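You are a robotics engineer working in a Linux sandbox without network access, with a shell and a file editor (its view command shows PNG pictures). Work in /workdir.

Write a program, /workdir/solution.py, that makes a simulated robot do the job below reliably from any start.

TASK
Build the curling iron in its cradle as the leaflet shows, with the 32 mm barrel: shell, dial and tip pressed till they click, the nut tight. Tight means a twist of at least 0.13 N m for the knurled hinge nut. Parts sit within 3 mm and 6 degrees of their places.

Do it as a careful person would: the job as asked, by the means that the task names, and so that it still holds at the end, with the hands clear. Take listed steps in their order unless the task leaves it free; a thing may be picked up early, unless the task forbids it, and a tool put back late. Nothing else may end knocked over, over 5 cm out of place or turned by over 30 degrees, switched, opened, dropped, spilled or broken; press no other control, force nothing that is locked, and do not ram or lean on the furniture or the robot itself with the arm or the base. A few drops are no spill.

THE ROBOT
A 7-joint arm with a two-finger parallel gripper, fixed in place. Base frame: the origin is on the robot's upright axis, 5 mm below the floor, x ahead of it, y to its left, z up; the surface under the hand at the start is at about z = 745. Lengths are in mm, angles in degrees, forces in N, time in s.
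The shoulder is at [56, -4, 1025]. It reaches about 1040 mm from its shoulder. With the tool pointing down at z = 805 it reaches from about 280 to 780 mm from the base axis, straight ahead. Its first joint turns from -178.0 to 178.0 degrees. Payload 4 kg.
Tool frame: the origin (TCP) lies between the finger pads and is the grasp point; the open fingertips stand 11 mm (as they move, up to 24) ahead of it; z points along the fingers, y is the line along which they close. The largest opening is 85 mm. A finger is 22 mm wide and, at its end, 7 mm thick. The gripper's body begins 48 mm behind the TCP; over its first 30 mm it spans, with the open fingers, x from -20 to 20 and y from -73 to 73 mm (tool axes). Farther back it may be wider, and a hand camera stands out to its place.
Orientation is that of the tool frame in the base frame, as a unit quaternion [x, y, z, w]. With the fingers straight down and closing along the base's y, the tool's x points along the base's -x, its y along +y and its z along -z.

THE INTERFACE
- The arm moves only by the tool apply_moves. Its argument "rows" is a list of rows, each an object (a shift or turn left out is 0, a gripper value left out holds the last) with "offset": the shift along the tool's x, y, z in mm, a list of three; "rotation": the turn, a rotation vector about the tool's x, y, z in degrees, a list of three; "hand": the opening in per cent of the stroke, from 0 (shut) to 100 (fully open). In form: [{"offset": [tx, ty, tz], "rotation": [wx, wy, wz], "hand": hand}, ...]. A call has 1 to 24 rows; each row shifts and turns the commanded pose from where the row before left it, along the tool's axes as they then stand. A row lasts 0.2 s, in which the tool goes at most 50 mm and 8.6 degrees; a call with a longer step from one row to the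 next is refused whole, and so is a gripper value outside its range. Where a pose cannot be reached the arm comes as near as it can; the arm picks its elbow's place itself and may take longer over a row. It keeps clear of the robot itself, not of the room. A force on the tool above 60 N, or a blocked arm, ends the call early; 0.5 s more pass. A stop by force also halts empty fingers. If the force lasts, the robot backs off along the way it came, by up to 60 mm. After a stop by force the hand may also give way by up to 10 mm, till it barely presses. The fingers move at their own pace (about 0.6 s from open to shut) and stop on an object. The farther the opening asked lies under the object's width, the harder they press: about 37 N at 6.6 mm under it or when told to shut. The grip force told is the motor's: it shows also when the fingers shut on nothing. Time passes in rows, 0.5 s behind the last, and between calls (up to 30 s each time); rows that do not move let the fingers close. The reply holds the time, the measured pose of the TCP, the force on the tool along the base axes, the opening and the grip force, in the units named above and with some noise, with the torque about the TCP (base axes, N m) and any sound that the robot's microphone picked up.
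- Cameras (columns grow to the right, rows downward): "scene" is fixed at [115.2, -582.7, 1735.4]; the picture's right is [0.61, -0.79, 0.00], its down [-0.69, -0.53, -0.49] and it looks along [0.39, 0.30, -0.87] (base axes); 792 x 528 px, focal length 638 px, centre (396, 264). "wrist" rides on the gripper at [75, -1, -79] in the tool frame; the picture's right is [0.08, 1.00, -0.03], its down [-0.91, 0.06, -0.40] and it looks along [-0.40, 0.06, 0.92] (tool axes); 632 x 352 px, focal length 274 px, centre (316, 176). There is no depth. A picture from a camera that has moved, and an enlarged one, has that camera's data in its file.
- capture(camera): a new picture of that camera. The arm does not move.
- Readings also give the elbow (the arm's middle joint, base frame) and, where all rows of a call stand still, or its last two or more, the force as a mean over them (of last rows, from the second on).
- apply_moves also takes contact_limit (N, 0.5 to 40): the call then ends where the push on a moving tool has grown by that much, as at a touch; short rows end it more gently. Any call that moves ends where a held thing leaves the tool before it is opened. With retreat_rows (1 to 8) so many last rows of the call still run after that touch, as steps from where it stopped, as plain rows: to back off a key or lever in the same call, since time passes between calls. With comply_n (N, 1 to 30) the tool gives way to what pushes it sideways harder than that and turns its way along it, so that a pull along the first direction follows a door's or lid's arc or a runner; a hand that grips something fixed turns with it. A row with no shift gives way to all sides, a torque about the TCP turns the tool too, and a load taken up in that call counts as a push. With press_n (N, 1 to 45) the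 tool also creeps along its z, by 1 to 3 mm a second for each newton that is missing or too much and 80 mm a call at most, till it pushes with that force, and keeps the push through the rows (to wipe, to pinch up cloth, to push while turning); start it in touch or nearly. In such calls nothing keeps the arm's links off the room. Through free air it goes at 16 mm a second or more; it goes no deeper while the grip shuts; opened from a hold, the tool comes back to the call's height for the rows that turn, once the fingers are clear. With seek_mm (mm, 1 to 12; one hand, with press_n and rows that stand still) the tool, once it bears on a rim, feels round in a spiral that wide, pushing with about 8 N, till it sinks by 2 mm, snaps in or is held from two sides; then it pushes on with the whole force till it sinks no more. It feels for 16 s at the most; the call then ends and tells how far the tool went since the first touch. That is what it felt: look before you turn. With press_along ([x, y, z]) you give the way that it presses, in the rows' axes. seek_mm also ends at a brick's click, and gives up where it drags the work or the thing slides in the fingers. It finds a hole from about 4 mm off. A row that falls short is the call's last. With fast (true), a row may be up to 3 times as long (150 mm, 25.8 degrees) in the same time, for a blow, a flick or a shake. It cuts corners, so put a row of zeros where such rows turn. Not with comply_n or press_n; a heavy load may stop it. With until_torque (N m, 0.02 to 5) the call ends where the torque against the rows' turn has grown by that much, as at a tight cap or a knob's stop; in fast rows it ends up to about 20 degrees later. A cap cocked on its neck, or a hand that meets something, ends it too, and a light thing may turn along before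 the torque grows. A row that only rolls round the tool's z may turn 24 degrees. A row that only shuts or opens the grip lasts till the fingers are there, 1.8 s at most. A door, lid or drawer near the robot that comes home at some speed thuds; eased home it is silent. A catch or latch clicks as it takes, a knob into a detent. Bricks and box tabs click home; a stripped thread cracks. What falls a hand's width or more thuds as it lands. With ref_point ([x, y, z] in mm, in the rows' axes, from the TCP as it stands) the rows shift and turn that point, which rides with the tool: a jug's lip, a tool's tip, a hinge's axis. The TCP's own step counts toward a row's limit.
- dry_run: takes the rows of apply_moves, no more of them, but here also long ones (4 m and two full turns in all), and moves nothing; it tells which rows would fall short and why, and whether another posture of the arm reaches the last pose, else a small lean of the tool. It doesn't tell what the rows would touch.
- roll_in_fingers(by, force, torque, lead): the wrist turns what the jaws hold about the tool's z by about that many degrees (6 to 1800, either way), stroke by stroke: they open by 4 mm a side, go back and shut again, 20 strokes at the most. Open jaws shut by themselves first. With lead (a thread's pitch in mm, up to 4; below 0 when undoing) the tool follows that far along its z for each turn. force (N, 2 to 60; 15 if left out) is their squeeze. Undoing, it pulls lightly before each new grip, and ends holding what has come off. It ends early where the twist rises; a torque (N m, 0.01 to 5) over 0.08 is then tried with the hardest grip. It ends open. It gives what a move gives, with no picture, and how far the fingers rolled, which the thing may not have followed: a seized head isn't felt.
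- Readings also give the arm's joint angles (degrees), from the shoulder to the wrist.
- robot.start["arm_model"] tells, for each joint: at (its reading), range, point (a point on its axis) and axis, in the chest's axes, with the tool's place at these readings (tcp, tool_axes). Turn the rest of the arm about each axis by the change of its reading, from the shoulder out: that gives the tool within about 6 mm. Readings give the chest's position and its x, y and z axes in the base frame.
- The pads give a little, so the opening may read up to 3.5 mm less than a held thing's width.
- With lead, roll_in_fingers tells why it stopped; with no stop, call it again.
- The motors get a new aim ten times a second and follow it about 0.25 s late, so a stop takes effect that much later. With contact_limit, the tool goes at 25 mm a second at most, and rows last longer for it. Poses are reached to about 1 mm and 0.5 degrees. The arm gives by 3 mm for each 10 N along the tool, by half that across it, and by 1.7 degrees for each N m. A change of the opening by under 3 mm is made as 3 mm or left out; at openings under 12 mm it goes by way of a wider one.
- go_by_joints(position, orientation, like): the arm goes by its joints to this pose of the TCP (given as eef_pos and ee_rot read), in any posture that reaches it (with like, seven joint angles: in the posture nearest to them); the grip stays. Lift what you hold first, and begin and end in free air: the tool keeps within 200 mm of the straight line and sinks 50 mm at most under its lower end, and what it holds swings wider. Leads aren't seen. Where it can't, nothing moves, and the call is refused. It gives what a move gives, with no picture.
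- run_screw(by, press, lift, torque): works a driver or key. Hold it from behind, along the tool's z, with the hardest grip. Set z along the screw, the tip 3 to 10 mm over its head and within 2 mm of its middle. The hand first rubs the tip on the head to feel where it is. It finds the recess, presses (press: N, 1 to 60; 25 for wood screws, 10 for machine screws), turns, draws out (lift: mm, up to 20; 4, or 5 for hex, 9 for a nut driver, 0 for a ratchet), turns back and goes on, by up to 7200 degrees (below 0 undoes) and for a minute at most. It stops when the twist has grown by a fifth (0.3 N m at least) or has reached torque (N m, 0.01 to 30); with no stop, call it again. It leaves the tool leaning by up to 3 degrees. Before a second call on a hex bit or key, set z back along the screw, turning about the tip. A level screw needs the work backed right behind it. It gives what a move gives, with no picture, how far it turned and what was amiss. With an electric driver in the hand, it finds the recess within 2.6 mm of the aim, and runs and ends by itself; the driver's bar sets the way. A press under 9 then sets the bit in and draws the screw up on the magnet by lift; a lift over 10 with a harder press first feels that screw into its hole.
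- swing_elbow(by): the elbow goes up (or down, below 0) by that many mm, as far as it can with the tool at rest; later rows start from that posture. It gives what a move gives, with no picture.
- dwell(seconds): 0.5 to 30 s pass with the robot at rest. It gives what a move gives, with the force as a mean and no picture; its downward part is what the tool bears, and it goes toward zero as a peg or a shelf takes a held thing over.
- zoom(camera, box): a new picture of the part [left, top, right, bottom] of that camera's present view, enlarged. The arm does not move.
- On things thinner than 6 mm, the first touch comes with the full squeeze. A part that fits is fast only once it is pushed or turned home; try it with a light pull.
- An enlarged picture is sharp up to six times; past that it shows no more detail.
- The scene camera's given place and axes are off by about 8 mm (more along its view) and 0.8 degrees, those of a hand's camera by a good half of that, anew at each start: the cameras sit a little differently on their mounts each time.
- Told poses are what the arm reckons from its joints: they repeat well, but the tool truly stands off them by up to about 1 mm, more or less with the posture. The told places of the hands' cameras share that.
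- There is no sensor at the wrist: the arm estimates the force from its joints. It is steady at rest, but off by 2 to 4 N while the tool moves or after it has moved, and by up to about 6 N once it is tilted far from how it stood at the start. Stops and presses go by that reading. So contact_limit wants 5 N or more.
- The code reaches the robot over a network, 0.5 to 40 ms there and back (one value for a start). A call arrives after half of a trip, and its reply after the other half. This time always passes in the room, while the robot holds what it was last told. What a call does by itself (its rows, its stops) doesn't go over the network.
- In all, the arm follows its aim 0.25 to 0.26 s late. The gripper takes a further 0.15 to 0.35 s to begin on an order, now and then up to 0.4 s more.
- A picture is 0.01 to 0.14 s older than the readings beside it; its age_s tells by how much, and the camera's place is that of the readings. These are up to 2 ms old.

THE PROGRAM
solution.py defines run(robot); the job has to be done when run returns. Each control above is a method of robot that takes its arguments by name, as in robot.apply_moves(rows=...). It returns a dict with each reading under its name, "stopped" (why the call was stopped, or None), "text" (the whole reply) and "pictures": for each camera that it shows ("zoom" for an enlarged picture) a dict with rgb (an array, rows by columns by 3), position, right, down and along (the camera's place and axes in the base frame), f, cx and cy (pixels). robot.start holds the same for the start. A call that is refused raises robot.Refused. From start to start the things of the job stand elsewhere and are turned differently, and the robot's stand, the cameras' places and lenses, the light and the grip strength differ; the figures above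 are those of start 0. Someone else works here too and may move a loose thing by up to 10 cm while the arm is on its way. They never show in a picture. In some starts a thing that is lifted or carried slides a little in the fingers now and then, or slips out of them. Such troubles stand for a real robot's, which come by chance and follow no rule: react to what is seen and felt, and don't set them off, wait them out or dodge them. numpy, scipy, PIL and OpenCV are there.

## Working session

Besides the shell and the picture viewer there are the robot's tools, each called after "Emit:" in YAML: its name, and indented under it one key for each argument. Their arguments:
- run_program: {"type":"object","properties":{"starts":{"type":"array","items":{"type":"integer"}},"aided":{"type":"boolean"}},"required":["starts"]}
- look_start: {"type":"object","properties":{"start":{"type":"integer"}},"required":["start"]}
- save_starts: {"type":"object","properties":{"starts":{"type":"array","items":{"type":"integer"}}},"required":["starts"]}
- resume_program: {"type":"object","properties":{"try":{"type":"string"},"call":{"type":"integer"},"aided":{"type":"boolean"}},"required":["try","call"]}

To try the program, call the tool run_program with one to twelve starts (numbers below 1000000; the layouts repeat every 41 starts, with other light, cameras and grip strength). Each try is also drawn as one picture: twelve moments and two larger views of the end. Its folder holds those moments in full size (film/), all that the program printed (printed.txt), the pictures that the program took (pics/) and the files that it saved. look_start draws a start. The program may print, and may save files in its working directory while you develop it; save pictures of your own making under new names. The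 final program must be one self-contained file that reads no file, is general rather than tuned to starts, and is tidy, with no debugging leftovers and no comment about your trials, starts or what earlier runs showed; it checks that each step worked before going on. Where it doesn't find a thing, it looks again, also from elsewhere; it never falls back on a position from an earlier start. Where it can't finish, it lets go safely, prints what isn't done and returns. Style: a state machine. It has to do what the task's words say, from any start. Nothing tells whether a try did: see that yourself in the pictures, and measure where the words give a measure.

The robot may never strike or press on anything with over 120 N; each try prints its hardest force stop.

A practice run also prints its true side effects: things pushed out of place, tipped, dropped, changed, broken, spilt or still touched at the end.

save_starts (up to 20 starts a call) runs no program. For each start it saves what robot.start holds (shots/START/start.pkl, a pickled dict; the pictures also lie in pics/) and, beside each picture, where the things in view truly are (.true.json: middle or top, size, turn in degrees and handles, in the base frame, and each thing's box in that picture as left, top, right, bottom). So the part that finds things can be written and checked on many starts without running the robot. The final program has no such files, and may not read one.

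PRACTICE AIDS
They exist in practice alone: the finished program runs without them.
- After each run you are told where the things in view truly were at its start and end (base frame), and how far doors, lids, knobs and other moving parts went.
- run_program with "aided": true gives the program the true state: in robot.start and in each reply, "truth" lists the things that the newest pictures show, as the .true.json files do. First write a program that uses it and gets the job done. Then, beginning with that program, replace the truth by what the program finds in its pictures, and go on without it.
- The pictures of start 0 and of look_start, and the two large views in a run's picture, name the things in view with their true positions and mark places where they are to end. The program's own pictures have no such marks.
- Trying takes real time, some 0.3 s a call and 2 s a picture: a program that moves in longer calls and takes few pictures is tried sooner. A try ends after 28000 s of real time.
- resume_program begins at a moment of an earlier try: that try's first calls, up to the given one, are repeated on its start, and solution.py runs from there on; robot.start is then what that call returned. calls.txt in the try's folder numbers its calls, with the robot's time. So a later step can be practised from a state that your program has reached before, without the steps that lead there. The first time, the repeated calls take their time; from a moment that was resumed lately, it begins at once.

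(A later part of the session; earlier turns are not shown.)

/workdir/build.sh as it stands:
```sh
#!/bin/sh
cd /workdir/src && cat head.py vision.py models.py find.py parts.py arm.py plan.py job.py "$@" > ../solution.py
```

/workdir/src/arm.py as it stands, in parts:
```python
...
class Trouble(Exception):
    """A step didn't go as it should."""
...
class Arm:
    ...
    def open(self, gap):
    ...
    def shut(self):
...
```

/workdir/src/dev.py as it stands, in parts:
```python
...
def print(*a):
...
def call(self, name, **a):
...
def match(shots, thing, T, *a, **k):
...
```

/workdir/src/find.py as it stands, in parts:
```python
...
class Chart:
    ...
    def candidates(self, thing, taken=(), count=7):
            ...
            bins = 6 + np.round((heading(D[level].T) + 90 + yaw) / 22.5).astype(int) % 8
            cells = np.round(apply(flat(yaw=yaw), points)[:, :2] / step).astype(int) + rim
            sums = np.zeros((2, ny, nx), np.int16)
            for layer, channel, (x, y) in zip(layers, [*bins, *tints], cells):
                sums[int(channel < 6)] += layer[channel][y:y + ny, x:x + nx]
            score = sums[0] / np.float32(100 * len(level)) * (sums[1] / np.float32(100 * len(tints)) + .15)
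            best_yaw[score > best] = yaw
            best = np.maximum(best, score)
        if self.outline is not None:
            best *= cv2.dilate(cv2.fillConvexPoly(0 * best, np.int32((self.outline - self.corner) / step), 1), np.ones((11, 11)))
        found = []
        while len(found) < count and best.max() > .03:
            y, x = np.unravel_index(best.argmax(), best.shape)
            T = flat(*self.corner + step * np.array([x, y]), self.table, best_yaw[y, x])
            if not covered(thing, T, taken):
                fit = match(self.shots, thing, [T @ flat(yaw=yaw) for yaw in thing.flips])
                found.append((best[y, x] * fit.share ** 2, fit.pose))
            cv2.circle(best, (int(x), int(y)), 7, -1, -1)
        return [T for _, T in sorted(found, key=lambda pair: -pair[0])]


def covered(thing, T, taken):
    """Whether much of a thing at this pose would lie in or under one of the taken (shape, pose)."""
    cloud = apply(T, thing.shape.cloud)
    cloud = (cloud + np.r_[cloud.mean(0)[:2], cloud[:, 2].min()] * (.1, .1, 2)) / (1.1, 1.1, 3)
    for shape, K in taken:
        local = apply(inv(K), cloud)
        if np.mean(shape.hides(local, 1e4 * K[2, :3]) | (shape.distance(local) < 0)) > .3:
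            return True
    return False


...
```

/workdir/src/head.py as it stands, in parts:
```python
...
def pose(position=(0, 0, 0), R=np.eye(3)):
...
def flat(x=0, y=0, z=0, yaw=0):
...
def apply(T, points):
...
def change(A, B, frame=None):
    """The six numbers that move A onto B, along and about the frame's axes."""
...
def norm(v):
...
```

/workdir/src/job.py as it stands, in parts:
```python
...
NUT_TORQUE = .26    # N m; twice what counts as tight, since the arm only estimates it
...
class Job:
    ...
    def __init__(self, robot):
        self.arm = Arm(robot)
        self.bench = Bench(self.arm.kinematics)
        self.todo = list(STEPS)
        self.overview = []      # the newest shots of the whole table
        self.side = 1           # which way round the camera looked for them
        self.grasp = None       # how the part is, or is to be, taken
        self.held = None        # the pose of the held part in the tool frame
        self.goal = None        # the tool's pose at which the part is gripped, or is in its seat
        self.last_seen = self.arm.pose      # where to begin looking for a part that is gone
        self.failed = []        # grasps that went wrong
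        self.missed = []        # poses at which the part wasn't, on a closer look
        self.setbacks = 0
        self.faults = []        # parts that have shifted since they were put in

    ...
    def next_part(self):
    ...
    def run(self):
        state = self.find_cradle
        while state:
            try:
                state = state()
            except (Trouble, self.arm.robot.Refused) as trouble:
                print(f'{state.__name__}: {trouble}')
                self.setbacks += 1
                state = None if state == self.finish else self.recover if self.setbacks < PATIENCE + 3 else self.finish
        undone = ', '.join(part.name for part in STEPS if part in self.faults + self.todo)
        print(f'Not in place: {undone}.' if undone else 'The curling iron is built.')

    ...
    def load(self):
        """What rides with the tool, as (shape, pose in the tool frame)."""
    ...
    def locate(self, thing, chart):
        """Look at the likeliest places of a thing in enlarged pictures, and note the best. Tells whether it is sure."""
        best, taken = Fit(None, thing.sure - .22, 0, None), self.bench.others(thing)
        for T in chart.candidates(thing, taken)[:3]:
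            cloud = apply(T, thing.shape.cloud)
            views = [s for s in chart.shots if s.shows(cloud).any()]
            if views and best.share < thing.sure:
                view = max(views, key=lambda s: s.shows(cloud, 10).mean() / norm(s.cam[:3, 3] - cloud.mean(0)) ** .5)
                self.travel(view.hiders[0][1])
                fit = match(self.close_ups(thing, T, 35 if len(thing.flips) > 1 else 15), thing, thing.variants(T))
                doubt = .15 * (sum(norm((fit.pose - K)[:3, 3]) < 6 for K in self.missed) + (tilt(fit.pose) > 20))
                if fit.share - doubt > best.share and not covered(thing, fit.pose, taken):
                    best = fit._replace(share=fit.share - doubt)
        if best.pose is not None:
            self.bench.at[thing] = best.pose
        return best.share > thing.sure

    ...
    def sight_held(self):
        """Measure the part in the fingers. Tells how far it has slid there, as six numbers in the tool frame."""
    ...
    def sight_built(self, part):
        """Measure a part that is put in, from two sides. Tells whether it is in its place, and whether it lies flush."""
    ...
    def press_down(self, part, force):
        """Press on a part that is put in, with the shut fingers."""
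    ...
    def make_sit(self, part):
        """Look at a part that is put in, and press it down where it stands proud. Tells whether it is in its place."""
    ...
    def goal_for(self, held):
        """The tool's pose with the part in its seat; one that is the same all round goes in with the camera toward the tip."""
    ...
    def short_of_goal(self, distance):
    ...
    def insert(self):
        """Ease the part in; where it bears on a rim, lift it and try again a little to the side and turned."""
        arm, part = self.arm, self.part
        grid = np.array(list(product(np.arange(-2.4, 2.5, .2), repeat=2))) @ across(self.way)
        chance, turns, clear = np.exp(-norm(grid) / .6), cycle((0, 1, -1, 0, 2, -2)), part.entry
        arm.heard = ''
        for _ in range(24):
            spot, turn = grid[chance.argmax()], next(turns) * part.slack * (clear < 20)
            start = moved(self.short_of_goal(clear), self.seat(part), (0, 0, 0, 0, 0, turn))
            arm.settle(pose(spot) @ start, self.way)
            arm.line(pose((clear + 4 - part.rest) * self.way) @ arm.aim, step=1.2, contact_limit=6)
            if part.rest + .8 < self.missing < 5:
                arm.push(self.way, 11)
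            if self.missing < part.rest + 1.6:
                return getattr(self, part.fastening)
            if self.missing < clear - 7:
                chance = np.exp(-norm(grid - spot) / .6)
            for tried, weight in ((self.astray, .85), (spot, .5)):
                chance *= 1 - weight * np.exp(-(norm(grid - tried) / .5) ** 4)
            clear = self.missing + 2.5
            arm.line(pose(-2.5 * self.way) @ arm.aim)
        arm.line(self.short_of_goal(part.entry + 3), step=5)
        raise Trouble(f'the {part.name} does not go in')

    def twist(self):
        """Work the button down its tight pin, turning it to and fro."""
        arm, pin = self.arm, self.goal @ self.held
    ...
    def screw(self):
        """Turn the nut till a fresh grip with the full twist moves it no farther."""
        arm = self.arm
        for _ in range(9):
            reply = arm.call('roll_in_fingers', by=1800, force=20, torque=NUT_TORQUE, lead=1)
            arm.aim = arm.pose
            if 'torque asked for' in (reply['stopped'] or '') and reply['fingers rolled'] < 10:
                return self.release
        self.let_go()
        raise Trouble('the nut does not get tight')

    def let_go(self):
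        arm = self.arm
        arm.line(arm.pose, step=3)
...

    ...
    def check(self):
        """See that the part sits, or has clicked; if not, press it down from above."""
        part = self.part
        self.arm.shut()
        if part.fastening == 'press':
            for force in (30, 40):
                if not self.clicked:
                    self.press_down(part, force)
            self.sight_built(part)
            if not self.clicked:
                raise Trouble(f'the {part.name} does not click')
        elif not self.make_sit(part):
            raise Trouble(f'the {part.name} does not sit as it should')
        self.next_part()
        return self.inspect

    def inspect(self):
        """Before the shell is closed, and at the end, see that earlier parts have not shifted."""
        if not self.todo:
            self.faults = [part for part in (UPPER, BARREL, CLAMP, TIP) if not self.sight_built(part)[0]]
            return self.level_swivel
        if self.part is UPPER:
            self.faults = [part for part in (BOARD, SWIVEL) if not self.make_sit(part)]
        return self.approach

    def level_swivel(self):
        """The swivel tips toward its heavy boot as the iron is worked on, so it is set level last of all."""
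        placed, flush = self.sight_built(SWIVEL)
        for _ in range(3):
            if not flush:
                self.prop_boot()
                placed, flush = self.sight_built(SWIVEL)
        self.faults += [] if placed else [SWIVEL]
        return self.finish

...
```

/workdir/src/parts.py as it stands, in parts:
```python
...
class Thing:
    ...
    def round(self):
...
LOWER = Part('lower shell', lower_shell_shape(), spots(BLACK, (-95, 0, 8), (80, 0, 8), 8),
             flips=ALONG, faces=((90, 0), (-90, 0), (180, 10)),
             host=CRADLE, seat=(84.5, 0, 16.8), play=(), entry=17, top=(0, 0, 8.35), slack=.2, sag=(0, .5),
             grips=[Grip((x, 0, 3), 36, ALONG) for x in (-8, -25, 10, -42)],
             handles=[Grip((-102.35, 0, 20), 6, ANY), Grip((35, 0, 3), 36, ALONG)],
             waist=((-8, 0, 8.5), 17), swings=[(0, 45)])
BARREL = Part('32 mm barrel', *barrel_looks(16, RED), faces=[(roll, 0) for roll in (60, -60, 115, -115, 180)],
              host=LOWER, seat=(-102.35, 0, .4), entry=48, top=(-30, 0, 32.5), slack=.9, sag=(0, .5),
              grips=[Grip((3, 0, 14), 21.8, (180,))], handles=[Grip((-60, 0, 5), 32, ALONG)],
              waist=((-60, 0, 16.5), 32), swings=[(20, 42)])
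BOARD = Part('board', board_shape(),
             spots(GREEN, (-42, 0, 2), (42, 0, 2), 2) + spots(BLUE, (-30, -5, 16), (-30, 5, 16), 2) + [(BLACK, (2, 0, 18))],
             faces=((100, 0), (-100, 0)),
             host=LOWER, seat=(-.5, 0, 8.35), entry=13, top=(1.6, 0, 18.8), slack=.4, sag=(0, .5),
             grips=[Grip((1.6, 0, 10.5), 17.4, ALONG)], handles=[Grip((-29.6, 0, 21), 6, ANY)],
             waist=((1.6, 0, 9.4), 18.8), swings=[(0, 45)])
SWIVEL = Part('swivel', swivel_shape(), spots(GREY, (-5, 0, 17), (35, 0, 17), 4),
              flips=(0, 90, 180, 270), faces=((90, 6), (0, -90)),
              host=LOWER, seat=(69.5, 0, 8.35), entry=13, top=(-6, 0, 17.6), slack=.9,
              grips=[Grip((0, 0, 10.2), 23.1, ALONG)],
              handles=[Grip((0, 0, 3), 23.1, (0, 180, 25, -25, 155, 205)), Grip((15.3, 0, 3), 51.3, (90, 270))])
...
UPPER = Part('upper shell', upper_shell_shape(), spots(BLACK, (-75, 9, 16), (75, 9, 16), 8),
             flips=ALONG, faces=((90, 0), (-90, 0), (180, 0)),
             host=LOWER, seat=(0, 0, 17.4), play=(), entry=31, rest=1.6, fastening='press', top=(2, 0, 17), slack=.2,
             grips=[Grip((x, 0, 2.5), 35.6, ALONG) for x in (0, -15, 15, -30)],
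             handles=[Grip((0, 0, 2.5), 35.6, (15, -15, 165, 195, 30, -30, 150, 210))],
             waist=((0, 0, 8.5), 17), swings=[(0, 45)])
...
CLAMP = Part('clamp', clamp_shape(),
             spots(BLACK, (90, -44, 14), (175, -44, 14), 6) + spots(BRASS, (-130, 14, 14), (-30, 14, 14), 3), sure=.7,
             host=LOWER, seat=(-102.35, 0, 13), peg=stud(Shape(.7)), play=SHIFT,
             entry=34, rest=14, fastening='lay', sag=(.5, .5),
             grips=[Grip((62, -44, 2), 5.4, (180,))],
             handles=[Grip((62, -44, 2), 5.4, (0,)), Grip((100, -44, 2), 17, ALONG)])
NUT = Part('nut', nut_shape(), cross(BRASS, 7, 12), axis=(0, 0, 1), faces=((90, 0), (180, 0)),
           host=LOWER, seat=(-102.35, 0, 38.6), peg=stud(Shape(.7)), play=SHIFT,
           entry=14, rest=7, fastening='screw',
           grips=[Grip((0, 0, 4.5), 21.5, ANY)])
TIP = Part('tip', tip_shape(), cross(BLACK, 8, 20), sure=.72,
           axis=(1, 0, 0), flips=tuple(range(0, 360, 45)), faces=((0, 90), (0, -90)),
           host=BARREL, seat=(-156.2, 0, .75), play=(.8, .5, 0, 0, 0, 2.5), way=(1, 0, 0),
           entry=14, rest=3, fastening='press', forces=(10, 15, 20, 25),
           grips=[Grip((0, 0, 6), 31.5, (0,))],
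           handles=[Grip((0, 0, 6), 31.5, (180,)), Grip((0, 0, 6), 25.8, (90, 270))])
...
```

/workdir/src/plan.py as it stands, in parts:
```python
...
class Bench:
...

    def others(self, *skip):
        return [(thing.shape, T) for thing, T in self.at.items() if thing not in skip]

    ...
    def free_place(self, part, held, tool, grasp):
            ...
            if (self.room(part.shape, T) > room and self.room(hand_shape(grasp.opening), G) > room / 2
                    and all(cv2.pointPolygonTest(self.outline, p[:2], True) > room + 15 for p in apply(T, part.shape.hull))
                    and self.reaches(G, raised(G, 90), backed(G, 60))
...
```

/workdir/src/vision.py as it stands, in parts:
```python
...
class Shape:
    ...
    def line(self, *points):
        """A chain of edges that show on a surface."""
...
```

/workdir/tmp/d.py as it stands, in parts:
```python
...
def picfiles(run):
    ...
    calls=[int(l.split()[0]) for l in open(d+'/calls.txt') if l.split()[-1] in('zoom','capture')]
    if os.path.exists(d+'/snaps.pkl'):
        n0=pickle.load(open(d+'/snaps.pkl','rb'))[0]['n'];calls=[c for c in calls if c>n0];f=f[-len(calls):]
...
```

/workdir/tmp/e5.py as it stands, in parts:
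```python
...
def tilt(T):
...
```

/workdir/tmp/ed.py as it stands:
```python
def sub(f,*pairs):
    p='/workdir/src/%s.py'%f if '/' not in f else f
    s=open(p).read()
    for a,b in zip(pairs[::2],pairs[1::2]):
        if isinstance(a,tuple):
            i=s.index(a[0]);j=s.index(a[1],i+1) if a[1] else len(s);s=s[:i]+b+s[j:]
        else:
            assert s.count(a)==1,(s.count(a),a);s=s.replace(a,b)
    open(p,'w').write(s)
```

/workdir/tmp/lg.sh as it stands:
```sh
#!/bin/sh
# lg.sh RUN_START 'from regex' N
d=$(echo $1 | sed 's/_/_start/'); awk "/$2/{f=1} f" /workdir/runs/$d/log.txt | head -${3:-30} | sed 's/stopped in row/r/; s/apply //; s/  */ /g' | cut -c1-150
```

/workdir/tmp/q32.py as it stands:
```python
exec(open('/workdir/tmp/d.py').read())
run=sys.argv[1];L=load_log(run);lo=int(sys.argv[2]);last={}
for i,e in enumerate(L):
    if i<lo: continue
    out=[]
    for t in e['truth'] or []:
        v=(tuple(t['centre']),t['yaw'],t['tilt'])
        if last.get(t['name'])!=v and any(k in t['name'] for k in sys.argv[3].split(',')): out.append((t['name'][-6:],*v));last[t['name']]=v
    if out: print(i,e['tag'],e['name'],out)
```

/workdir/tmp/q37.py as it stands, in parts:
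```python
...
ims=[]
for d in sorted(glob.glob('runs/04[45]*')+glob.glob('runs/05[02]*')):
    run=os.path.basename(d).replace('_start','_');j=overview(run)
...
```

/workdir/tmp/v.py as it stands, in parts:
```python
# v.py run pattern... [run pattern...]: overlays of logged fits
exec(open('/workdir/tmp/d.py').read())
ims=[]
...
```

View /workdir/tmp/a.png

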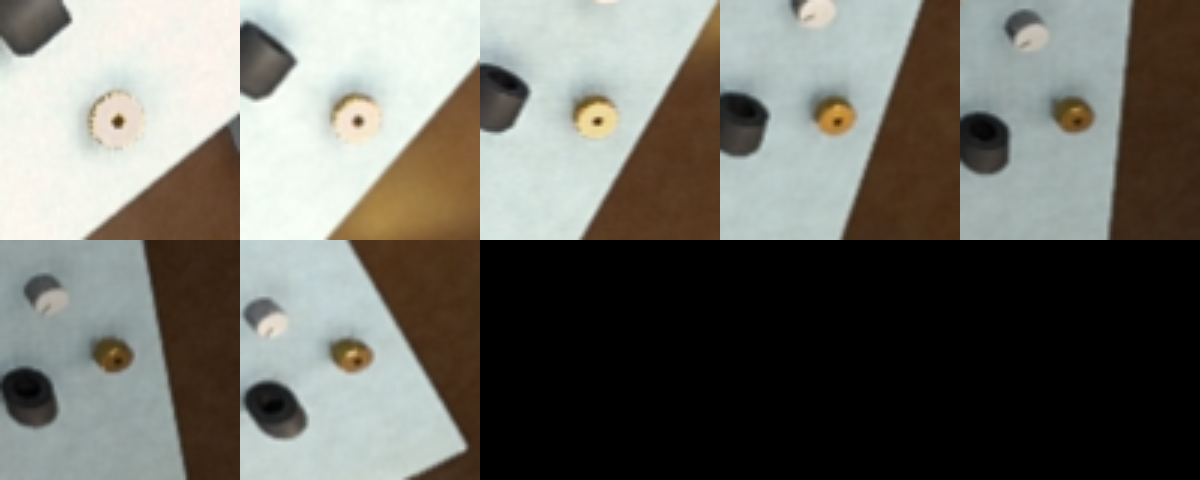

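```bash
cd /workdir && cat > tmp/e16.py <<'EOF'
import sys; sys.path.insert(0,'/workdir/tmp')
from ed import sub
sub('find',
('''        if self.outline is not None:
''','''def covered('''),
'''        if self.outline is not None:
            best *= cv2.fillConvexPoly(0 * best + .4, np.int32((self.outline - self.corner) / step), 1)
        found = []
        while best.max() > .03 and len(found) < count * (1 if any(fit.share > .55 for _, fit in found) else 3):
            y, x = np.unravel_index(best.argmax(), best.shape)
            T = flat(*self.corner + step * np.array([x, y]), self.table, best_yaw[y, x])
            if not covered(thing, T, taken):
                fit = match(self.shots, thing, [T @ flat(yaw=yaw) for yaw in thing.flips])
                found.append((best[y, x] * fit.share ** 2, fit))
            cv2.circle(best, (int(x), int(y)), 7, -1, -1)
        return [fit.pose for _, fit in sorted(found, key=lambda pair: -pair[0])]


''')
sub('plan','''    def others(self''','''    def inland(self, points):
        """How far these points lie within the table's outline, at least."""
        return min(cv2.pointPolygonTest(self.outline, p[:2], True) for p in points)

    def others(self''',
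'''all(cv2.pointPolygonTest(self.outline, p[:2], True) > room + 15 for p in apply(T, part.shape.hull))''',
'''self.inland(apply(T, part.shape.hull)) > room + 15''')
sub('job',
'''                doubt = .15 * (sum(norm((fit.pose - K)[:3, 3]) < 6 for K in self.missed) + (tilt(fit.pose) > 20))
''','''                doubt = .15 * sum([tilt(fit.pose) > 20, self.bench.inland([fit.pose[:3, 3]]) < 0,
                                   *(norm((fit.pose - K)[:3, 3]) < 6 for K in self.missed)])
''',
# insertion: look again between tries
'''        for _ in range(24):
            spot, turn''','''        for attempt in range(1, 25):
            spot, turn''',
'''            arm.line(pose(-2.5 * self.way) @ arm.aim)
        arm.line(self.short_of_goal(part.entry + 3), step=5)
''','''            arm.line(pose(-2.5 * self.way) @ arm.aim)
            if attempt % 4 == 2 and self.sight_held().any():
                self.goal, chance = self.goal_for(self.held), np.exp(-norm(grid) / .6)
                clear = self.missing + 1
        arm.line(pose((self.missing - part.entry - 3) * self.way) @ arm.aim, step=3)
''',
('''        """Turn the nut till''','''    def let_go'''),
'''        """Turn the nut till fresh grips with the full twist move it no farther; the pads may creep a little."""
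        arm, stalls = self.arm, 0
        for _ in range(9):
            reply = arm.call('roll_in_fingers', by=1800, force=20, torque=NUT_TORQUE, lead=1)
            arm.aim = arm.pose
            if 'torque asked for' in (reply['stopped'] or ''):
                stalls += (reply['fingers rolled'] < 10) + (reply['fingers rolled'] < 45)
            if stalls >= 2:
                break
        else:
            self.faults.add(NUT)
        return self.release

''',
('''        """See that the part sits, or has clicked''','''    def level_swivel'''),
'''        """See that the part sits, or has clicked; if not, press it down from above.

        A loose part that won't sit is taken afresh. One that may be fast is left, as the whole iron would come along.
        """
        part = self.part
        self.arm.shut()
        if part.fastening == 'press':
            for force in (30, 40):
                if not self.clicked:
                    self.press_down(part, force)
            done, fast = self.clicked, self.sight_built(part)[1]
        else:
            done, fast = self.make_sit(part), part is NUT and NUT not in self.faults
        if not done and not fast:
            self.faults.discard(part)
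            raise Trouble(f'the {part.name} does not sit as it should')
        if not done:
            self.faults.add(part)
        self.next_part()
        return self.inspect

    def inspect(self):
        """Before the shell is closed, and at the end, see that earlier parts have not shifted."""
        if not self.todo:
            self.faults |= {part for part in (UPPER, BARREL, CLAMP, TIP) if not self.sight_built(part)[0]}
            return self.level_swivel
        if self.part is UPPER:
            self.faults = {part for part in (BOARD, SWIVEL) if not self.make_sit(part)}
        return self.approach

''',
'''        self.faults += [] if placed else [SWIVEL]
''','''        if not placed:
            self.faults.add(SWIVEL)
''',
'''        self.faults = []        # parts that have shifted since they were put in''',
'''        self.faults = set()     # parts that were put in, but are not as they should be''',
'''if part in self.faults + self.todo)''','''if part in (*self.faults, *self.todo))''',
'''Not in place: {undone}''','''Not done: {undone}''')
EOF
python3 tmp/e16.py; sed -i 's/;job.bench.covered=list(S\[.covered.\])/;job.bench.outline=S.get("outline")/' tmp/d.py; OMP_NUM_THREADS=1 OPENBLAS_NUM_THREADS=1 python3 tmp/q38.py '045_start22' '052_start138'; ./build.sh dev.py; python3 tmp/lint.py
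```

```text
['32 mm barrel', '38 mm barrel', '25 mm barrel', 'board', 'clamp', 'lower shell', 'upper shell', 'button', 'nut', 'tip', 'dial', 'swivel']
045_22 000000000000; 052_138 000000000000
unused ['os']
unused methods ['Job.twist', 'Job.press', 'Job.lay', 'Job.screw']
```

Emit:
run_program:
  starts: [136,138,140,165,169,173,174,178]
  aided: true

```text
start 136: the program ran to its end; ended at 1073 s after 757 calls; force stops 0; side effects: none; picture: runs/053_start136/film.png
truly, at the start (base frame, mm): lower handle shell middle [633.0, -328.0, 768.0], turned 108.0 degrees; medium barrel middle [481.0, 297.0, 760.0], turned 92.0 degrees; control board middle [493.0, -420.0, 761.0], turned -99.0 degrees; cord swivel middle [410.0, -252.0, 752.0], turned 65.0 degrees; power button middle [391.0, 455.0, 753.0], turned 41.0 degrees; iron clamp middle [366.0, -20.0, 757.0], turned -60.0 degrees; upper handle shell middle [497.0, -542.0, 752.0], turned 180.0 degrees; heat dial middle [347.0, 187.0, 750.0], turned -146.0 degrees; knurled hinge nut middle [773.0, -424.0, 750.0], turned -66.0 degrees; cool tip middle [336.0, 288.0, 759.0], turned -158.0 degrees; leaflet middle [723.0, 38.0, 876.0], turned -86.0 degrees; thin barrel middle [409.0, 273.0, 758.0], turned 95.0 degrees
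truly, at the end (base frame, mm): lower handle shell middle [544.0, -103.0, 785.0], turned -86.0 degrees; medium barrel middle [534.0, 41.0, 778.0], turned -120.0 degrees; cord swivel middle [552.0, -202.0, 777.0], turned -86.0 degrees; power button middle [549.0, -146.0, 790.0], turned 136.0 degrees; iron clamp middle [523.0, -37.0, 787.0], turned -86.0 degrees; upper handle shell middle [545.0, -117.0, 786.0], turned -86.0 degrees; heat dial middle [544.0, -86.0, 802.0], turned -86.0 degrees; knurled hinge nut middle [538.0, -15.0, 806.0], turned 32.0 degrees; cool tip middle [527.0, 140.0, 778.0], turned -53.0 degrees; leaflet middle [723.0, 38.0, 876.0], turned -86.0 degrees
283 swivel approach: the swivel is no longer where it was
506 dial carry: the dial slid in the fingers
757  The curling iron is built.
cpu 65

start 138: the program ran to its end; ended at 1102 s after 875 calls; force stops 0; side effects: none; picture: runs/053_start138/film.png
truly, at the start (base frame, mm): lower handle shell middle [487.0, -670.0, 764.0], turned 99.0 degrees; medium barrel middle [701.0, 15.0, 756.0], turned 59.0 degrees; control board middle [317.0, -489.0, 758.0], turned -141.0 degrees; cord swivel middle [285.0, -371.0, 749.0], turned 149.0 degrees; power button middle [609.0, -74.0, 749.0], turned 27.0 degrees; iron clamp middle [412.0, -185.0, 753.0], turned 51.0 degrees; upper handle shell middle [372.0, -579.0, 748.0], turned -105.0 degrees; heat dial middle [165.0, -465.0, 747.0], turned 140.0 degrees; knurled hinge nut middle [654.0, -256.0, 747.0], turned 159.0 degrees; cool tip middle [619.0, 97.0, 755.0], turned 164.0 degrees
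truly, at the end (base frame, mm): lower handle shell middle [503.0, -362.0, 781.0], turned -125.0 degrees; medium barrel middle [585.0, -244.0, 774.0], turned 154.0 degrees; cord swivel middle [446.0, -444.0, 774.0], turned -124.0 degrees; power button middle [478.0, -399.0, 786.0], turned 97.0 degrees; iron clamp middle [527.0, -298.0, 783.0], turned -125.0 degrees; upper handle shell middle [495.0, -373.0, 783.0], turned -125.0 degrees; heat dial middle [512.0, -349.0, 798.0], turned -125.0 degrees; knurled hinge nut middle [553.0, -290.0, 803.0], turned -130.0 degrees; cool tip middle [641.0, -162.0, 774.0], turned -51.0 degrees
673 clamp check: the clamp does not sit as it should
875  The curling iron is built.
cpu 63

start 140: the program ran to its end; ended at 1433 s after 1129 calls; force stops 0; side effects: none; picture: runs/053_start140/film.png
truly, at the start (base frame, mm): lower handle shell middle [456.0, -531.0, 760.0], turned -96.0 degrees; medium barrel middle [586.0, 138.0, 752.0], turned 71.0 degrees; control board middle [638.0, -521.0, 753.0], turned -8.0 degrees; cord swivel middle [223.0, -525.0, 744.0], turned -70.0 degrees; power button middle [292.0, -212.0, 745.0], turned 90.0 degrees; iron clamp middle [386.0, -189.0, 749.0], turned -101.0 degrees; upper handle shell middle [320.0, -406.0, 744.0], turned -5.0 degrees; heat dial middle [593.0, -208.0, 742.0], turned -87.0 degrees; knurled hinge nut middle [403.0, 32.0, 742.0], turned 73.0 degrees; cool tip middle [420.0, 121.0, 751.0], turned 177.0 degrees; thin barrel middle [519.0, 166.0, 750.0], turned 67.0 degrees; thick barrel middle [691.0, 148.0, 754.0], turned 55.0 degrees; leaflet middle [755.0, -182.0, 868.0], turned -103.0 degrees
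truly, at the end (base frame, mm): lower handle shell middle [518.0, -267.0, 777.0], turned -103.0 degrees; medium barrel middle [551.0, -127.0, 770.0], turned 167.0 degrees; cord swivel middle [496.0, -364.0, 769.0], turned -103.0 degrees; power button middle [509.0, -310.0, 781.0], turned 165.0 degrees; iron clamp middle [517.0, -199.0, 779.0], turned -104.0 degrees; upper handle shell middle [515.0, -281.0, 778.0], turned -103.0 degrees; heat dial middle [523.0, -251.0, 794.0], turned -107.0 degrees; knurled hinge nut middle [538.0, -182.0, 798.0], turned 150.0 degrees; cool tip middle [573.0, -30.0, 769.0], turned -100.0 degrees
339 32 mm barrel insert: the 32 mm barrel does not go in
815 upper shell insert: the upper shell does not go in
1129  The curling iron is built.
cpu 72

start 165: the program ran to its end; ended at 994 s after 730 calls; force stops 0; side effects: none; picture: runs/053_start165/film.png
truly, at the start (base frame, mm): lower handle shell middle [555.0, -524.0, 765.0], turned 100.0 degrees; medium barrel middle [517.0, 282.0, 757.0], turned 91.0 degrees; control board middle [397.0, -456.0, 758.0], turned 124.0 degrees; cord swivel middle [324.0, -371.0, 749.0], turned -83.0 degrees; power button middle [399.0, 121.0, 750.0], turned -108.0 degrees; iron clamp middle [377.0, -111.0, 754.0], turned 107.0 degrees; upper handle shell middle [725.0, -413.0, 749.0], turned -129.0 degrees; heat dial middle [377.0, 191.0, 747.0], turned -119.0 degrees; knurled hinge nut middle [444.0, -369.0, 747.0], turned 62.0 degrees; cool tip middle [341.0, 275.0, 756.0], turned -139.0 degrees
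truly, at the end (base frame, mm): lower handle shell middle [542.0, -158.0, 782.0], turned -93.0 degrees; medium barrel middle [549.0, -15.0, 775.0], turned 178.0 degrees; cord swivel middle [537.0, -258.0, 774.0], turned -93.0 degrees; iron clamp middle [528.0, -91.0, 784.0], turned -93.0 degrees; upper handle shell middle [541.0, -172.0, 783.0], turned -93.0 degrees; heat dial middle [543.0, -142.0, 799.0], turned -92.0 degrees; knurled hinge nut middle [546.0, -71.0, 803.0], turned 150.0 degrees; cool tip middle [553.0, 85.0, 774.0], turned -44.0 degrees; leaflet middle [752.0, -81.0, 873.0], turned -90.0 degrees
423 upper shell approach: the upper shell is no longer where it was
730  The curling iron is built.
cpu 63

start 169: the program ran to its end; ended at 1045 s after 735 calls; force stops 0; side effects: none; picture: runs/053_start169/film.png
truly, at the start (base frame, mm): lower handle shell middle [279.0, -845.0, 769.0], turned 38.0 degrees; medium barrel middle [534.0, -82.0, 762.0], turned 61.0 degrees; control board middle [110.0, -596.0, 763.0], turned -124.0 degrees; cord swivel middle [-12.0, -763.0, 754.0], turned 26.0 degrees; power button middle [383.0, -101.0, 754.0], turned -63.0 degrees; iron clamp middle [237.0, -378.0, 758.0], turned 76.0 degrees; upper handle shell middle [176.0, -684.0, 753.0], turned -165.0 degrees; heat dial middle [21.0, -549.0, 752.0], turned -152.0 degrees; knurled hinge nut middle [370.0, -194.0, 752.0], turned -9.0 degrees; cool tip middle [351.0, -5.0, 760.0], turned 169.0 degrees
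truly, at the end (base frame, mm): lower handle shell middle [348.0, -457.0, 786.0], turned -122.0 degrees; medium barrel middle [424.0, -335.0, 779.0], turned 152.0 degrees; cord swivel middle [297.0, -541.0, 779.0], turned -121.0 degrees; iron clamp middle [369.0, -391.0, 788.0], turned -122.0 degrees; upper handle shell middle [341.0, -469.0, 788.0], turned -122.0 degrees; heat dial middle [357.0, -444.0, 803.0], turned -121.0 degrees; knurled hinge nut middle [395.0, -382.0, 808.0], turned 50.0 degrees; cool tip middle [477.0, -250.0, 779.0], turned -62.0 degrees
735  The curling iron is built.
cpu 67

start 173: the program ran to its end; ended at 1008 s after 721 calls; force stops 0; side effects: none; picture: runs/053_start173/film.png
truly, at the start (base frame, mm): lower handle shell middle [709.0, -463.0, 757.0], turned -71.0 degrees; medium barrel middle [631.0, 194.0, 749.0], turned 71.0 degrees; control board middle [321.0, -497.0, 750.0], turned -113.0 degrees; cord swivel middle [491.0, -129.0, 741.0], turned 41.0 degrees; power button middle [453.0, -303.0, 742.0], turned 65.0 degrees; iron clamp middle [399.0, -141.0, 746.0], turned -104.0 degrees; upper handle shell middle [468.0, -517.0, 741.0], turned 62.0 degrees; heat dial middle [688.0, 0.0, 739.0], turned 163.0 degrees; knurled hinge nut middle [314.0, -339.0, 739.0], turned 96.0 degrees; cool tip middle [526.0, 311.0, 748.0], turned -164.0 degrees; thin barrel middle [518.0, 188.0, 747.0], turned 42.0 degrees; thick barrel middle [739.0, 125.0, 752.0], turned 51.0 degrees
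truly, at the end (base frame, mm): lower handle shell middle [567.0, -233.0, 774.0], turned -105.0 degrees; medium barrel middle [603.0, -94.0, 767.0], turned 171.0 degrees; cord swivel middle [542.0, -329.0, 766.0], turned -105.0 degrees; iron clamp middle [567.0, -165.0, 776.0], turned -105.0 degrees; upper handle shell middle [564.0, -247.0, 775.0], turned -105.0 degrees; cool tip middle [628.0, 2.0, 766.0], turned -30.0 degrees
252 board approach: the board is no longer where it was
721  The curling iron is built.
cpu 72

start 174: the program ran to its end; ended at 1015 s after 711 calls; force stops 0; side effects: none; picture: runs/053_start174/film.png
truly, at the start (base frame, mm): lower handle shell middle [504.0, -723.0, 769.0], turned 10.0 degrees; medium barrel middle [722.0, -58.0, 761.0], turned 58.0 degrees; control board middle [296.0, -523.0, 762.0], turned 142.0 degrees; cord swivel middle [510.0, -168.0, 753.0], turned -135.0 degrees; power button middle [356.0, -607.0, 754.0], turned -118.0 degrees; iron clamp middle [359.0, -348.0, 758.0], turned -134.0 degrees; upper handle shell middle [305.0, -673.0, 753.0], turned 141.0 degrees; heat dial middle [499.0, -70.0, 751.0], turned 83.0 degrees; knurled hinge nut middle [433.0, -578.0, 751.0], turned 44.0 degrees; cool tip middle [650.0, 142.0, 760.0], turned 145.0 degrees
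truly, at the end (base frame, mm): lower handle shell middle [528.0, -410.0, 786.0], turned -125.0 degrees; medium barrel middle [611.0, -293.0, 779.0], turned -134.0 degrees; cord swivel middle [472.0, -491.0, 778.0], turned -125.0 degrees; power button middle [504.0, -446.0, 791.0], turned -63.0 degrees; iron clamp middle [553.0, -346.0, 788.0], turned -125.0 degrees; upper handle shell middle [520.0, -422.0, 787.0], turned -125.0 degrees; heat dial middle [538.0, -397.0, 803.0], turned -124.0 degrees; knurled hinge nut middle [579.0, -339.0, 807.0], turned 99.0 degrees; cool tip middle [669.0, -211.0, 779.0], turned -126.0 degrees
236 board approach: the board is no longer where it was
711  The curling iron is built.
cpu 63

start 178: the program ran to its end; ended at 970 s after 701 calls; force stops 0; side effects: none; picture: runs/053_start178/film.png
truly, at the start (base frame, mm): lower handle shell middle [537.0, -378.0, 763.0], turned -85.0 degrees; medium barrel middle [494.0, 256.0, 755.0], turned 84.0 degrees; control board middle [286.0, -389.0, 756.0], turned -150.0 degrees; cord swivel middle [443.0, -406.0, 747.0], turned 39.0 degrees; power button middle [388.0, 424.0, 748.0], turned -167.0 degrees; iron clamp middle [385.0, -132.0, 752.0], turned 91.0 degrees; upper handle shell middle [301.0, -514.0, 747.0], turned -167.0 degrees; heat dial middle [355.0, -403.0, 745.0], turned 147.0 degrees; knurled hinge nut middle [413.0, 93.0, 745.0], turned 130.0 degrees; cool tip middle [398.0, 364.0, 754.0], turned 175.0 degrees
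truly, at the end (base frame, mm): lower handle shell middle [507.0, -146.0, 780.0], turned -97.0 degrees; medium barrel middle [524.0, -3.0, 773.0], turned 174.0 degrees; cord swivel middle [495.0, -243.0, 772.0], turned -97.0 degrees; power button middle [503.0, -189.0, 785.0], turned -86.0 degrees; iron clamp middle [498.0, -79.0, 782.0], turned -97.0 degrees; upper handle shell middle [505.0, -160.0, 781.0], turned -97.0 degrees; heat dial middle [510.0, -130.0, 797.0], turned -97.0 degrees; knurled hinge nut middle [518.0, -58.0, 801.0], turned -145.0 degrees; cool tip middle [535.0, 96.0, 772.0], turned -17.0 degrees; leaflet middle [785.0, -172.0, 871.0], turned -102.0 degrees
701  The curling iron is built.
cpu 58
```

```bash
cd /workdir && tmp/lg.sh 053_140 'TAKE 32' 24 | cut -c1-100; echo ...; tmp/lg.sh 053_140 '!! insert: the 32' 26 | tail -16 | cut -c1-100; echo; tmp/lg.sh 053_140 'TAKE upper' 22 | cut -c1-100; python3 tmp/q32.py 053_140 20 medium,upper,lower | head -24
```

```text
170 t234 cpu35 TAKE 32 mm barrel polar [512. 9. 772. 61. -0. 0.] final True opening 36 width 21.8
 177 F [-1.2, -1.38, 1.68] gap 22.0 
 #25 sight_held 32 mm barrel 3 0.99 [-0.95 -0.08 0.02 0. -0.36 0.15]
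 #26 sight_held 32 mm barrel 3 1.00 [-0.59 -0.07 -0.37 0. -0.33 0.14]
182 t244 cpu35 CARRY 32 mm barrel 
 #27 sight_held 32 mm barrel 3 1.00 [-0.06 -0.03 0. 0. -0.11 0.01]
 #28 sight_held 32 mm barrel 3 1.00 [ 0.31 -0.01 -0.39 0. -0.07 0.02]
 #29 sight_cradle cradle 1 1.00 [-0.11 0.07 -0.07 -0. 0. -0.02]
 #30 sight_host lower shell 2 0.86 [-2.54 -0. -0. 0. 0. 0.08]
190 t249 cpu36 INSERT 32 mm barrel 
 193 6 err [ 0.43 -0. 44.13] rot [0.1 0. 0. ] F [-0.9, -1.3, 2.6] gap 22.0 r 7 
 200 6 err [-0.44 -0.21 44.03] rot [0.1 0. 0. ] F [0.3, -1.4, 1.8] gap 22.0 r 6 
 #31 sight_held 32 mm barrel 3 1.00 [-0.02 -0.01 0. -0. -0.07 -0.03]
 #32 sight_held 32 mm barrel 3 1.00 [ 0.39 0.02 -0.44 -0. -0.02 -0.02]
 210 6 err [ 0.29 0.17 43.83] rot [-0.2 -0. 0. ] F [0.2, -1.0, 0.7] gap 22.0 r 7 
 215 6 err [ 0.37 1.11 43.93] rot [ 0.2 -0. 0.1] F [-0.8, -2.2, 1.3] gap 22.0 r 5 
 220 6 err [ 1.26 -0.01 43.93] rot [-0.1 0.2 -0.1] F [-0.5, -0.7, 2.4] gap 22.0 r 7 
 227 6 err [-0.45 -1.04 43.83] rot [-0. -0.1 0. ] F [-0.3, -1.6, 1.3] gap 22.0 r 6 
 #33 sight_held 32 mm barrel 3 0.99 [-0.1 -0.01 0.01 0. -0.18 -0.02]
 #34 sight_held 32 mm barrel 3 1.00 [ 0.36 0.02 -0.48 -0. -0.12 -0.01]
 238 6 err [ 1.24 0.5 43.73] rot [-0. 0.4 0. ] F [1.2, -0.8, 2.0] gap 22.0 r 6 
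 244 6 err [-0.72 0.54 43.93] rot [ 0. -0.1 0. ] F [0.8, -1.4, 1.5] gap 22.0 r 7 
 247 6 err [ 0.16 -0.17 43.83] rot [ 0. -0.1 0. ] F [-0.1, -2.4, 1.6] gap 22.0 r 6 
 253 6 err [ 0.83 -1.25 43.83] rot [ 0.2 -0. 0.1] F [0.2, -1.5, 0.7] gap 22.0 r 5 
...
 #46 sight_held 32 mm barrel 3 1.00 [-0.09 -0.06 -0.32 0. -0.09 0.11]
369 t414 cpu43 CARRY 32 mm barrel 
 #47 sight_held 32 mm barrel 3 1.00 [-0.04 -0.04 0. 0. -0. 0.05]
 #48 sight_held 32 mm barrel 3 1.00 [ 0.33 -0.01 -0.38 0. 0.05 0.06]
 #49 sight_cradle cradle 1 1.00 [-0.16 -0.18 0.02 -0. 0. -0.02]
 #50 sight_host lower shell 2 0.88 [ 1.32 -0.18 0. 0. -0. -0.28]
378 t422 cpu43 INSERT 32 mm barrel 
 384 6 err [-0.62 -0.62 44.02] rot [0. 0.3 0.2] F [0.6, -1.5, 1.9] gap 22.0 r 7 
 391 6 err [-0.22 0.29 43.92] rot [0.2 0.1 0.2] F [-1.1, -2.1, 0.3] gap 22.0 r 6 
 #51 sight_held 32 mm barrel 3 1.00 [-0.04 -0.01 0. 0. -0.09 -0.01]
 #52 sight_held 32 mm barrel 3 1.00 [ 0.35 0.02 -0.4 -0. -0.03 -0. ]
 398 6 err [ 0.6 0.29 43.92] rot [ 0.2 0.1 -0.3] F [1.5, -1.0, -0.7] gap 22.0 r 5 
 405 6 err [ 0.33 -0.71 44.12] rot [0.1 0. 0.2] F [-0.4, -2.7, 1.5] gap 22.0 r 6 
 412 6 err [-1.36 0.33 43.92] rot [ 0.1 -0.2 0.2] F [-1.0, -0.4, 1.2] gap 22.0 r 6 
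 418 6 err [ 0.75 0.53 44.12] rot [ 0.1 0. -0.3] F [0.1, -2.1, 2.2] gap 22.0 r 6 
 #53 sight_held 32 mm barrel 3 1.00 [-0.07 0. 0.01 -0. -0.17 -0.03]

627 t693 cpu55 TAKE upper shell polar [482. -57. 760. 53. -0. 0.] final True opening 50 width 35.6
 634 F [0.49, 0.02, 2.4] gap 35.9 
 #104 sight_held upper shell 3 1.00 [-0.24 0.15 -0. -0. 0. -0.05]
 #105 sight_held upper shell 3 0.99 [-0.13 0.17 -0.23 -0. 0.22 -0.04]
639 t703 cpu55 CARRY upper shell 
 #106 sight_held upper shell 3 0.99 [-0. 0.03 -0. -0. 0. -0.01]
 #107 sight_held upper shell 3 0.98 [ 0.08 0.04 -0.23 0. 0.15 -0. ]
 #108 sight_cradle cradle 1 1.00 [ 0.03 0.08 -0.29 -0. 0. -0.08]
646 t711 cpu56 INSERT upper shell 
 648 6 err [0.42 0.34 4.33] rot [ 0.1 -0.5 0.3] F [-1.4, -0.4, 5.2] gap 35.9 
 649 6 err [0.32 0.31 4.33] rot [-0. -0.4 0.1] F [-0.2, 0.1, 2.6] gap 35.9 r 4 
 650 11 err [0.5 0.87 4.33] rot [-0.1 -0.3 -0. ] F [0.4, -0.2, 2.8] gap 35.9 r 6 
 655 6 err [0.15 0.58 4.53] rot [ 0. -0.3 0.5] F [0.2, -0.9, 1.7] gap 35.9 r 6 
 656 11 err [0.3 0.82 4.53] rot [ 0. -0.3 0.5] F [0.8, 0.5, 2.5] gap 35.9 r 6 
 #109 sight_held upper shell 3 0.86 [-1.29 -0.22 -0. 0. 0. -0.41]
 #110 sight_held upper shell 3 0.97 [ 0.32 0.04 -0.56 -0. 2.58 0.04]
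 666 6 err [0.34 0.36 5.09] rot [-0.2 -0.2 -0.3] F [1.1, -2.3, 3.5] gap 35.9 r 8 
 669 6 err [-0.46 0.69 4.89] rot [ 0. -0.1 -0.3] F [0.2, -1.7, 2.2] gap 35.9 r 7 
 670 11 err [-0.15 0.66 4.89] rot [ 0.3 0.1 -0.3] F [-0.1, -2.3, 4.0] gap 35.9 r 6 
 677 6 err [ 0.33 -0.46 4.59] rot [0.2 0.2 0.6] F [-0.4, -0.5, 1.7] gap 35.9 r 7 
 678 11 err [0.5 0.09 4.59] rot [0.2 0.2 0.6] F [-1.2, 0.7, 1.8] gap 35.9 r 6 
 684 6 err [ 0.28 -0.27 4.79] rot [-0.1 0.1 -0.3] F [0.1, -0.6, 1.1] gap 35.9 r 7 
20 sight_cradle cradle [(' shell', (518.0, -266.0, 777.0), -104.0, 0), ('barrel', (586.0, 138.0, 752.0), 71.0, 90), (' shell', (320.0, -406.0, 744.0), -5.0, 0)]
25 sight_held 32 mm barrel [('barrel', (586.0, 137.0, 777.0), 60.0, 90)]
27 sight_held 32 mm barrel [('barrel', (552.0, -125.0, 836.0), -115.0, 90)]
29 sight_cradle cradle [('barrel', (552.0, -125.0, 835.0), -112.0, 90)]
30 sight_host lower shell [('barrel', (552.0, -124.0, 835.0), -110.0, 90)]
31 sight_held 32 mm barrel [('barrel', (553.0, -122.0, 816.0), 109.0, 90)]
33 sight_held 32 mm barrel [('barrel', (552.0, -122.0, 815.0), 71.0, 90)]
35 sight_held 32 mm barrel [('barrel', (551.0, -123.0, 815.0), 85.0, 91)]
37 sight_held 32 mm barrel [('barrel', (553.0, -121.0, 815.0), 61.0, 91)]
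39 sight_held 32 mm barrel [('barrel', (552.0, -124.0, 815.0), 83.0, 91)]
41 sight_held 32 mm barrel [('barrel', (553.0, -123.0, 815.0), 73.0, 91)]
43 sight 32 mm barrel [('barrel', (432.0, -510.0, 752.0), 14.0, 90)]
45 sight_held 32 mm barrel [('barrel', (432.0, -511.0, 777.0), -115.0, 90)]
47 sight_held 32 mm barrel [('barrel', (554.0, -123.0, 835.0), -60.0, 90)]
51 sight_held 32 mm barrel [('barrel', (553.0, -124.0, 816.0), -154.0, 90)]
53 sight_held 32 mm barrel [('barrel', (554.0, -125.0, 816.0), 86.0, 90)]
55 sight_cradle cradle [(' shell', (518.0, -266.0, 777.0), -103.0, 0), ('barrel', (553.0, -125.0, 770.0), -104.0, 90)]
79 sight_cradle cradle [('barrel', (553.0, -125.0, 770.0), -105.0, 90)]
90 sight_cradle cradle [('barrel', (553.0, -126.0, 770.0), -104.0, 90)]
104 sight_held upper shell [(' shell', (320.0, -406.0, 768.0), -5.0, 0)]
106 sight_held upper shell [(' shell', (515.0, -279.0, 827.0), -103.0, 0)]
109 sight_held upper shell [('barrel', (552.0, -126.0, 769.0), -104.0, 90), (' shell', (515.0, -279.0, 784.0), -103.0, 3)]
111 sight_held upper shell [('barrel', (552.0, -127.0, 769.0), -104.0, 90), (' shell', (515.0, -280.0, 784.0), -104.0, 3)]
113 sight_held upper shell [('barrel', (552.0, -126.0, 769.0), -103.0, 90), (' shell', (515.0, -279.0, 784.0), -104.0, 3)]
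```

```bash
cd /workdir && grep -n 'sight_host\|sight_built lower\|sight_built swivel\|sight_built dial' runs/053_start140/log.txt | cut -c1-100;  tmp/lg.sh 053_140 '!! insert: the upper' 60 | awk '/CARRY/{f=1} f' | head -34 | cut -c1-100; cat > tmp/q40.py <<'EOF'
exec(open('/workdir/tmp/d.py').read())
R={}
for d in sorted(glob.glob('runs/04[45]*')+glob.glob('runs/05[023]*')):
    run=os.path.basename(d).replace('_start','_');S=pickle.load(open(d+'/snaps.pkl','rb'))
    for s in S:
        if s['state']=='insert' and s['todo'][0]!='lower shell':
            R.setdefault(s['todo'][0],[]).append(change(s['at']['cradle']@pose(LOWER.seat),s['at']['lower shell'])[[0,1,5]])
for k,v in R.items(): print(k,np.percentile(v,[0,10,50,90,100],axis=0).T.round(1).tolist())
EOF
python3 tmp/q40.py; W=420 python3 tmp/v.py 053_140 30,50 053_165 'lower shell:sight_host'
```

```text
34:   #21 sight_built lower shell 4 0.92 [ 0.05  0.2   0.3   0.14  0.11 -0.2 ]
35:   #22 sight_built lower shell 4 0.92 [ 0.05  0.2   0.3   0.14  0.11 -0.2 ]
48:   #30 sight_host lower shell 2 0.86 [-2.54 -0.   -0.    0.    0.    0.08]
101:   #50 sight_host lower shell 2 0.88 [ 1.32 -0.18  0.    0.   -0.   -0.28]
139:   #67 sight_host lower shell 3 0.96 [ 0.73  0.53  0.    0.   -0.    0.41]
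160:   #78 sight_host lower shell 2 0.96 [-0.27 -0.12  0.    0.   -0.    0.08]
166:   #80 sight_built swivel 2 0.96 [ 0.46  0.25  0.21 -0.48  0.88  0.13]
167:   #81 sight_built swivel 2 0.96 [ 0.43  0.28  0.22 -0.38  0.95  0.09]
180:   #89 sight_host board 2 0.99 [ 0.12  0.23 -0.   -0.    0.   -0.04]
202:   #97 sight_built swivel 2 0.97 [ 0.78  0.53  0.79  0.23  5.42 -0.16]
203:   #98 sight_built swivel 2 0.97 [ 0.76  0.53  0.81  0.23  5.51 -0.18]
206:   #100 sight_built swivel 2 0.97 [ 0.76  0.55 -0.24  0.27  0.43 -0.12]
207:   #101 sight_built swivel 2 0.97 [ 0.71  0.56 -0.14  0.32  0.81 -0.14]
286:   #125 sight_built swivel 2 0.97 [-0.45  0.44  2.14  0.32 11.45  0.01]
287:   #126 sight_built swivel 2 0.96 [-0.36  0.41  1.83  0.44 11.42 -0.01]
290:   #128 sight_built swivel 2 0.98 [-0.15  0.32  0.32  0.14  0.64 -0.5 ]
291:   #129 sight_built swivel 2 0.98 [-0.15  0.32  0.32  0.14  0.64 -0.5 ]
327:   #148 sight_host peg dial 1 1.00 [ 0.56 -0.47  0.   -0.    0.   -0.  ]
340:   #150 sight_built dial 2 1.00 [ 0.06  1.16  0.22  0.87 -0.07 -0.  ]
341:   #151 sight_built dial 2 1.00 [ 0.06  1.16  0.22  0.87 -0.05 -0.  ]
354:   #159 sight_host peg clamp 1 1.00 [ 1.03  0.31  0.   -0.    0.   -0.  ]
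378:   #172 sight_host peg nut 1 0.99 [-0.02 -0.28  0.    0.    0.   -0.  ]
404:   #183 sight_host 32 mm barrel 2 1.00 [ 1.32 -0.62  0.    0.    0.    1.09]
429:   #200 sight_built swivel 2 0.98 [ 0.63  0.51 -0.25 -0.01  2.32  0.68]
430:   #201 sight_built swivel 2 0.98 [ 0.62  0.53 -0.22  0.02  2.39  0.66]
867 t953 cpu62 CARRY upper shell 
 #134 sight_held upper shell 3 0.98 [ 0. 0.14 -0. -0. 0. -0.01]
 #135 sight_held upper shell 3 0.97 [ 0.12 0.13 -0.18 -0. 0.23 -0. ]
 #136 sight_cradle cradle 1 0.99 [ 0.3 -0.23 0.13 -0. 0. 0.03]
874 t959 cpu62 INSERT upper shell 
 878 6 err [0.03 0.38 2.06] rot [-0.1 0.2 0.4] F [1.8, -0.1, 2.0] gap 35.9 
 879 6 err [0.03 0.38 1.06] rot [-0. 0.2 0.4] F [0.4, 1.1, 7.5] gap 35.9 
879 t968 cpu62 PRESS upper shell 
 880 12 err [0.01 0.07 0.26] rot [-0.1 0.2 0.4] F [1.1, 0.9, 1.6] gap 35.9 r 6 heard: snap
880 t970 cpu62 RELEASE upper shell 
884 t975 cpu62 CHECK upper shell 
 #137 sight_cradle cradle 1 0.99 [-0.23 0.29 -0.28 0. 0. -0.02]
 #138 sight_built upper shell 4 0.89 [ 0.08 -0.16 2.02 -0.93 0.58 0.17]
 #139 sight_built upper shell 4 0.91 [ 0.04 -0.15 2.04 -0.85 0.64 0.17]
895 t984 cpu63 INSPECT dial 
895 t984 cpu63 APPROACH dial 
 #140 sight dial 1 0.98 [ 0.56 0.16 -0. 0. -0. -0. ]
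901 t992 cpu64 APPROACH dial 
 #141 sight dial 1 0.99 [-0.15 -0.05 -0.04 0. 0. -0. ]
 #142 sight dial 1 0.98 [ 0.06 0.22 -0. 0. 0. -0. ]
908 t1000 cpu65 TAKE dial polar [573. -21. 761. 10. 0. -0.] final True opening 36 width 21.5
 913 F [0.27, -1.6, 0.0] gap 21.7 
 #143 sight_held dial 1 0.98 [-0.58 -0.07 0. 0. 0. 0. ]
 #144 sight_held dial 1 1.00 [-0.36 -0.07 0.04 0. 2.96 -0. ]
916 t1007 cpu65 CARRY dial 
 #145 sight_held dial 1 0.97 [ 0.05 -0.03 0. 0. 0. 0. ]
 #146 sight_held dial 1 0.98 [-0.13 -0.1 0.44 0. 2.04 -0. ]
 #147 sight_cradle cradle 1 0.89 [ 0.1 0.03 0.07 0. 0. -0.03]
 #148 sight_host peg dial 1 1.00 [ 0.56 -0.47 0. -0. 0. -0. ]
921 t1010 cpu65 INSERT dial 
 925 6 err [ 0.06 -0.07 1.14] rot [-0. -0.1 -0.2] F [1.4, -1.2, 5.2] gap 21.7 
925 t1016 cpu65 PRESS dial 
 926 12 err [0.97 0.87 0.64] rot [ 0.2 -0.2 -0.1] F [0.3, -1.9, 3.2] gap 21.7 r 7 
 927 20 err [ 0.12 0.97 -1.06] rot [ 0.2 -0.1 -0.1] F [0.3, -0.7, 3.4] gap 21.7 r 11 
32 mm barrel [[-2.5, -1.2, -0.3, 0.8, 1.0], [-0.7, -0.2, 0.3, 0.5, 0.6], [-0.4, -0.2, 0.0, 0.3, 0.4]]
board [[-0.5, -0.5, -0.3, 0.4, 0.8], [-0.5, -0.4, 0.2, 0.5, 0.6], [-0.4, -0.2, 0.0, 0.1, 0.3]]
swivel [[-0.8, -0.7, -0.5, 0.3, 0.8], [-0.7, -0.4, 0.3, 0.5, 0.6], [-0.2, -0.1, 0.0, 0.1, 0.1]]
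button [[-0.8, -0.7, -0.5, 0.3, 0.8], [-0.7, -0.4, 0.3, 0.5, 0.6], [-0.2, -0.1, 0.0, 0.1, 0.1]]
upper shell [[-0.8, -0.7, -0.5, 0.3, 0.8], [-0.7, -0.2, 0.3, 0.5, 0.6], [-0.2, -0.1, 0.0, 0.1, 0.1]]
dial [[-0.8, -0.7, -0.5, 0.3, 0.8], [-0.7, -0.3, 0.3, 0.5, 0.6], [-0.2, -0.1, 0.0, 0.1, 0.1]]
clamp [[-0.1, -0.0, 0.3, 1.0, 1.3], [-0.6, 0.2, 0.4, 0.6, 0.8], [-0.2, -0.1, 0.0, 0.1, 0.1]]
nut [[-0.4, -0.1, 0.2, 0.8, 1.1], [-0.6, -0.3, 0.3, 0.6, 0.7], [-0.2, -0.1, 0.0, 0.1, 0.1]]
tip [[-0.4, -0.1, 0.2, 0.8, 1.1], [-0.6, -0.3, 0.4, 0.6, 0.7], [-0.2, -0.1, 0.0, 0.1, 0.1]]
11
```

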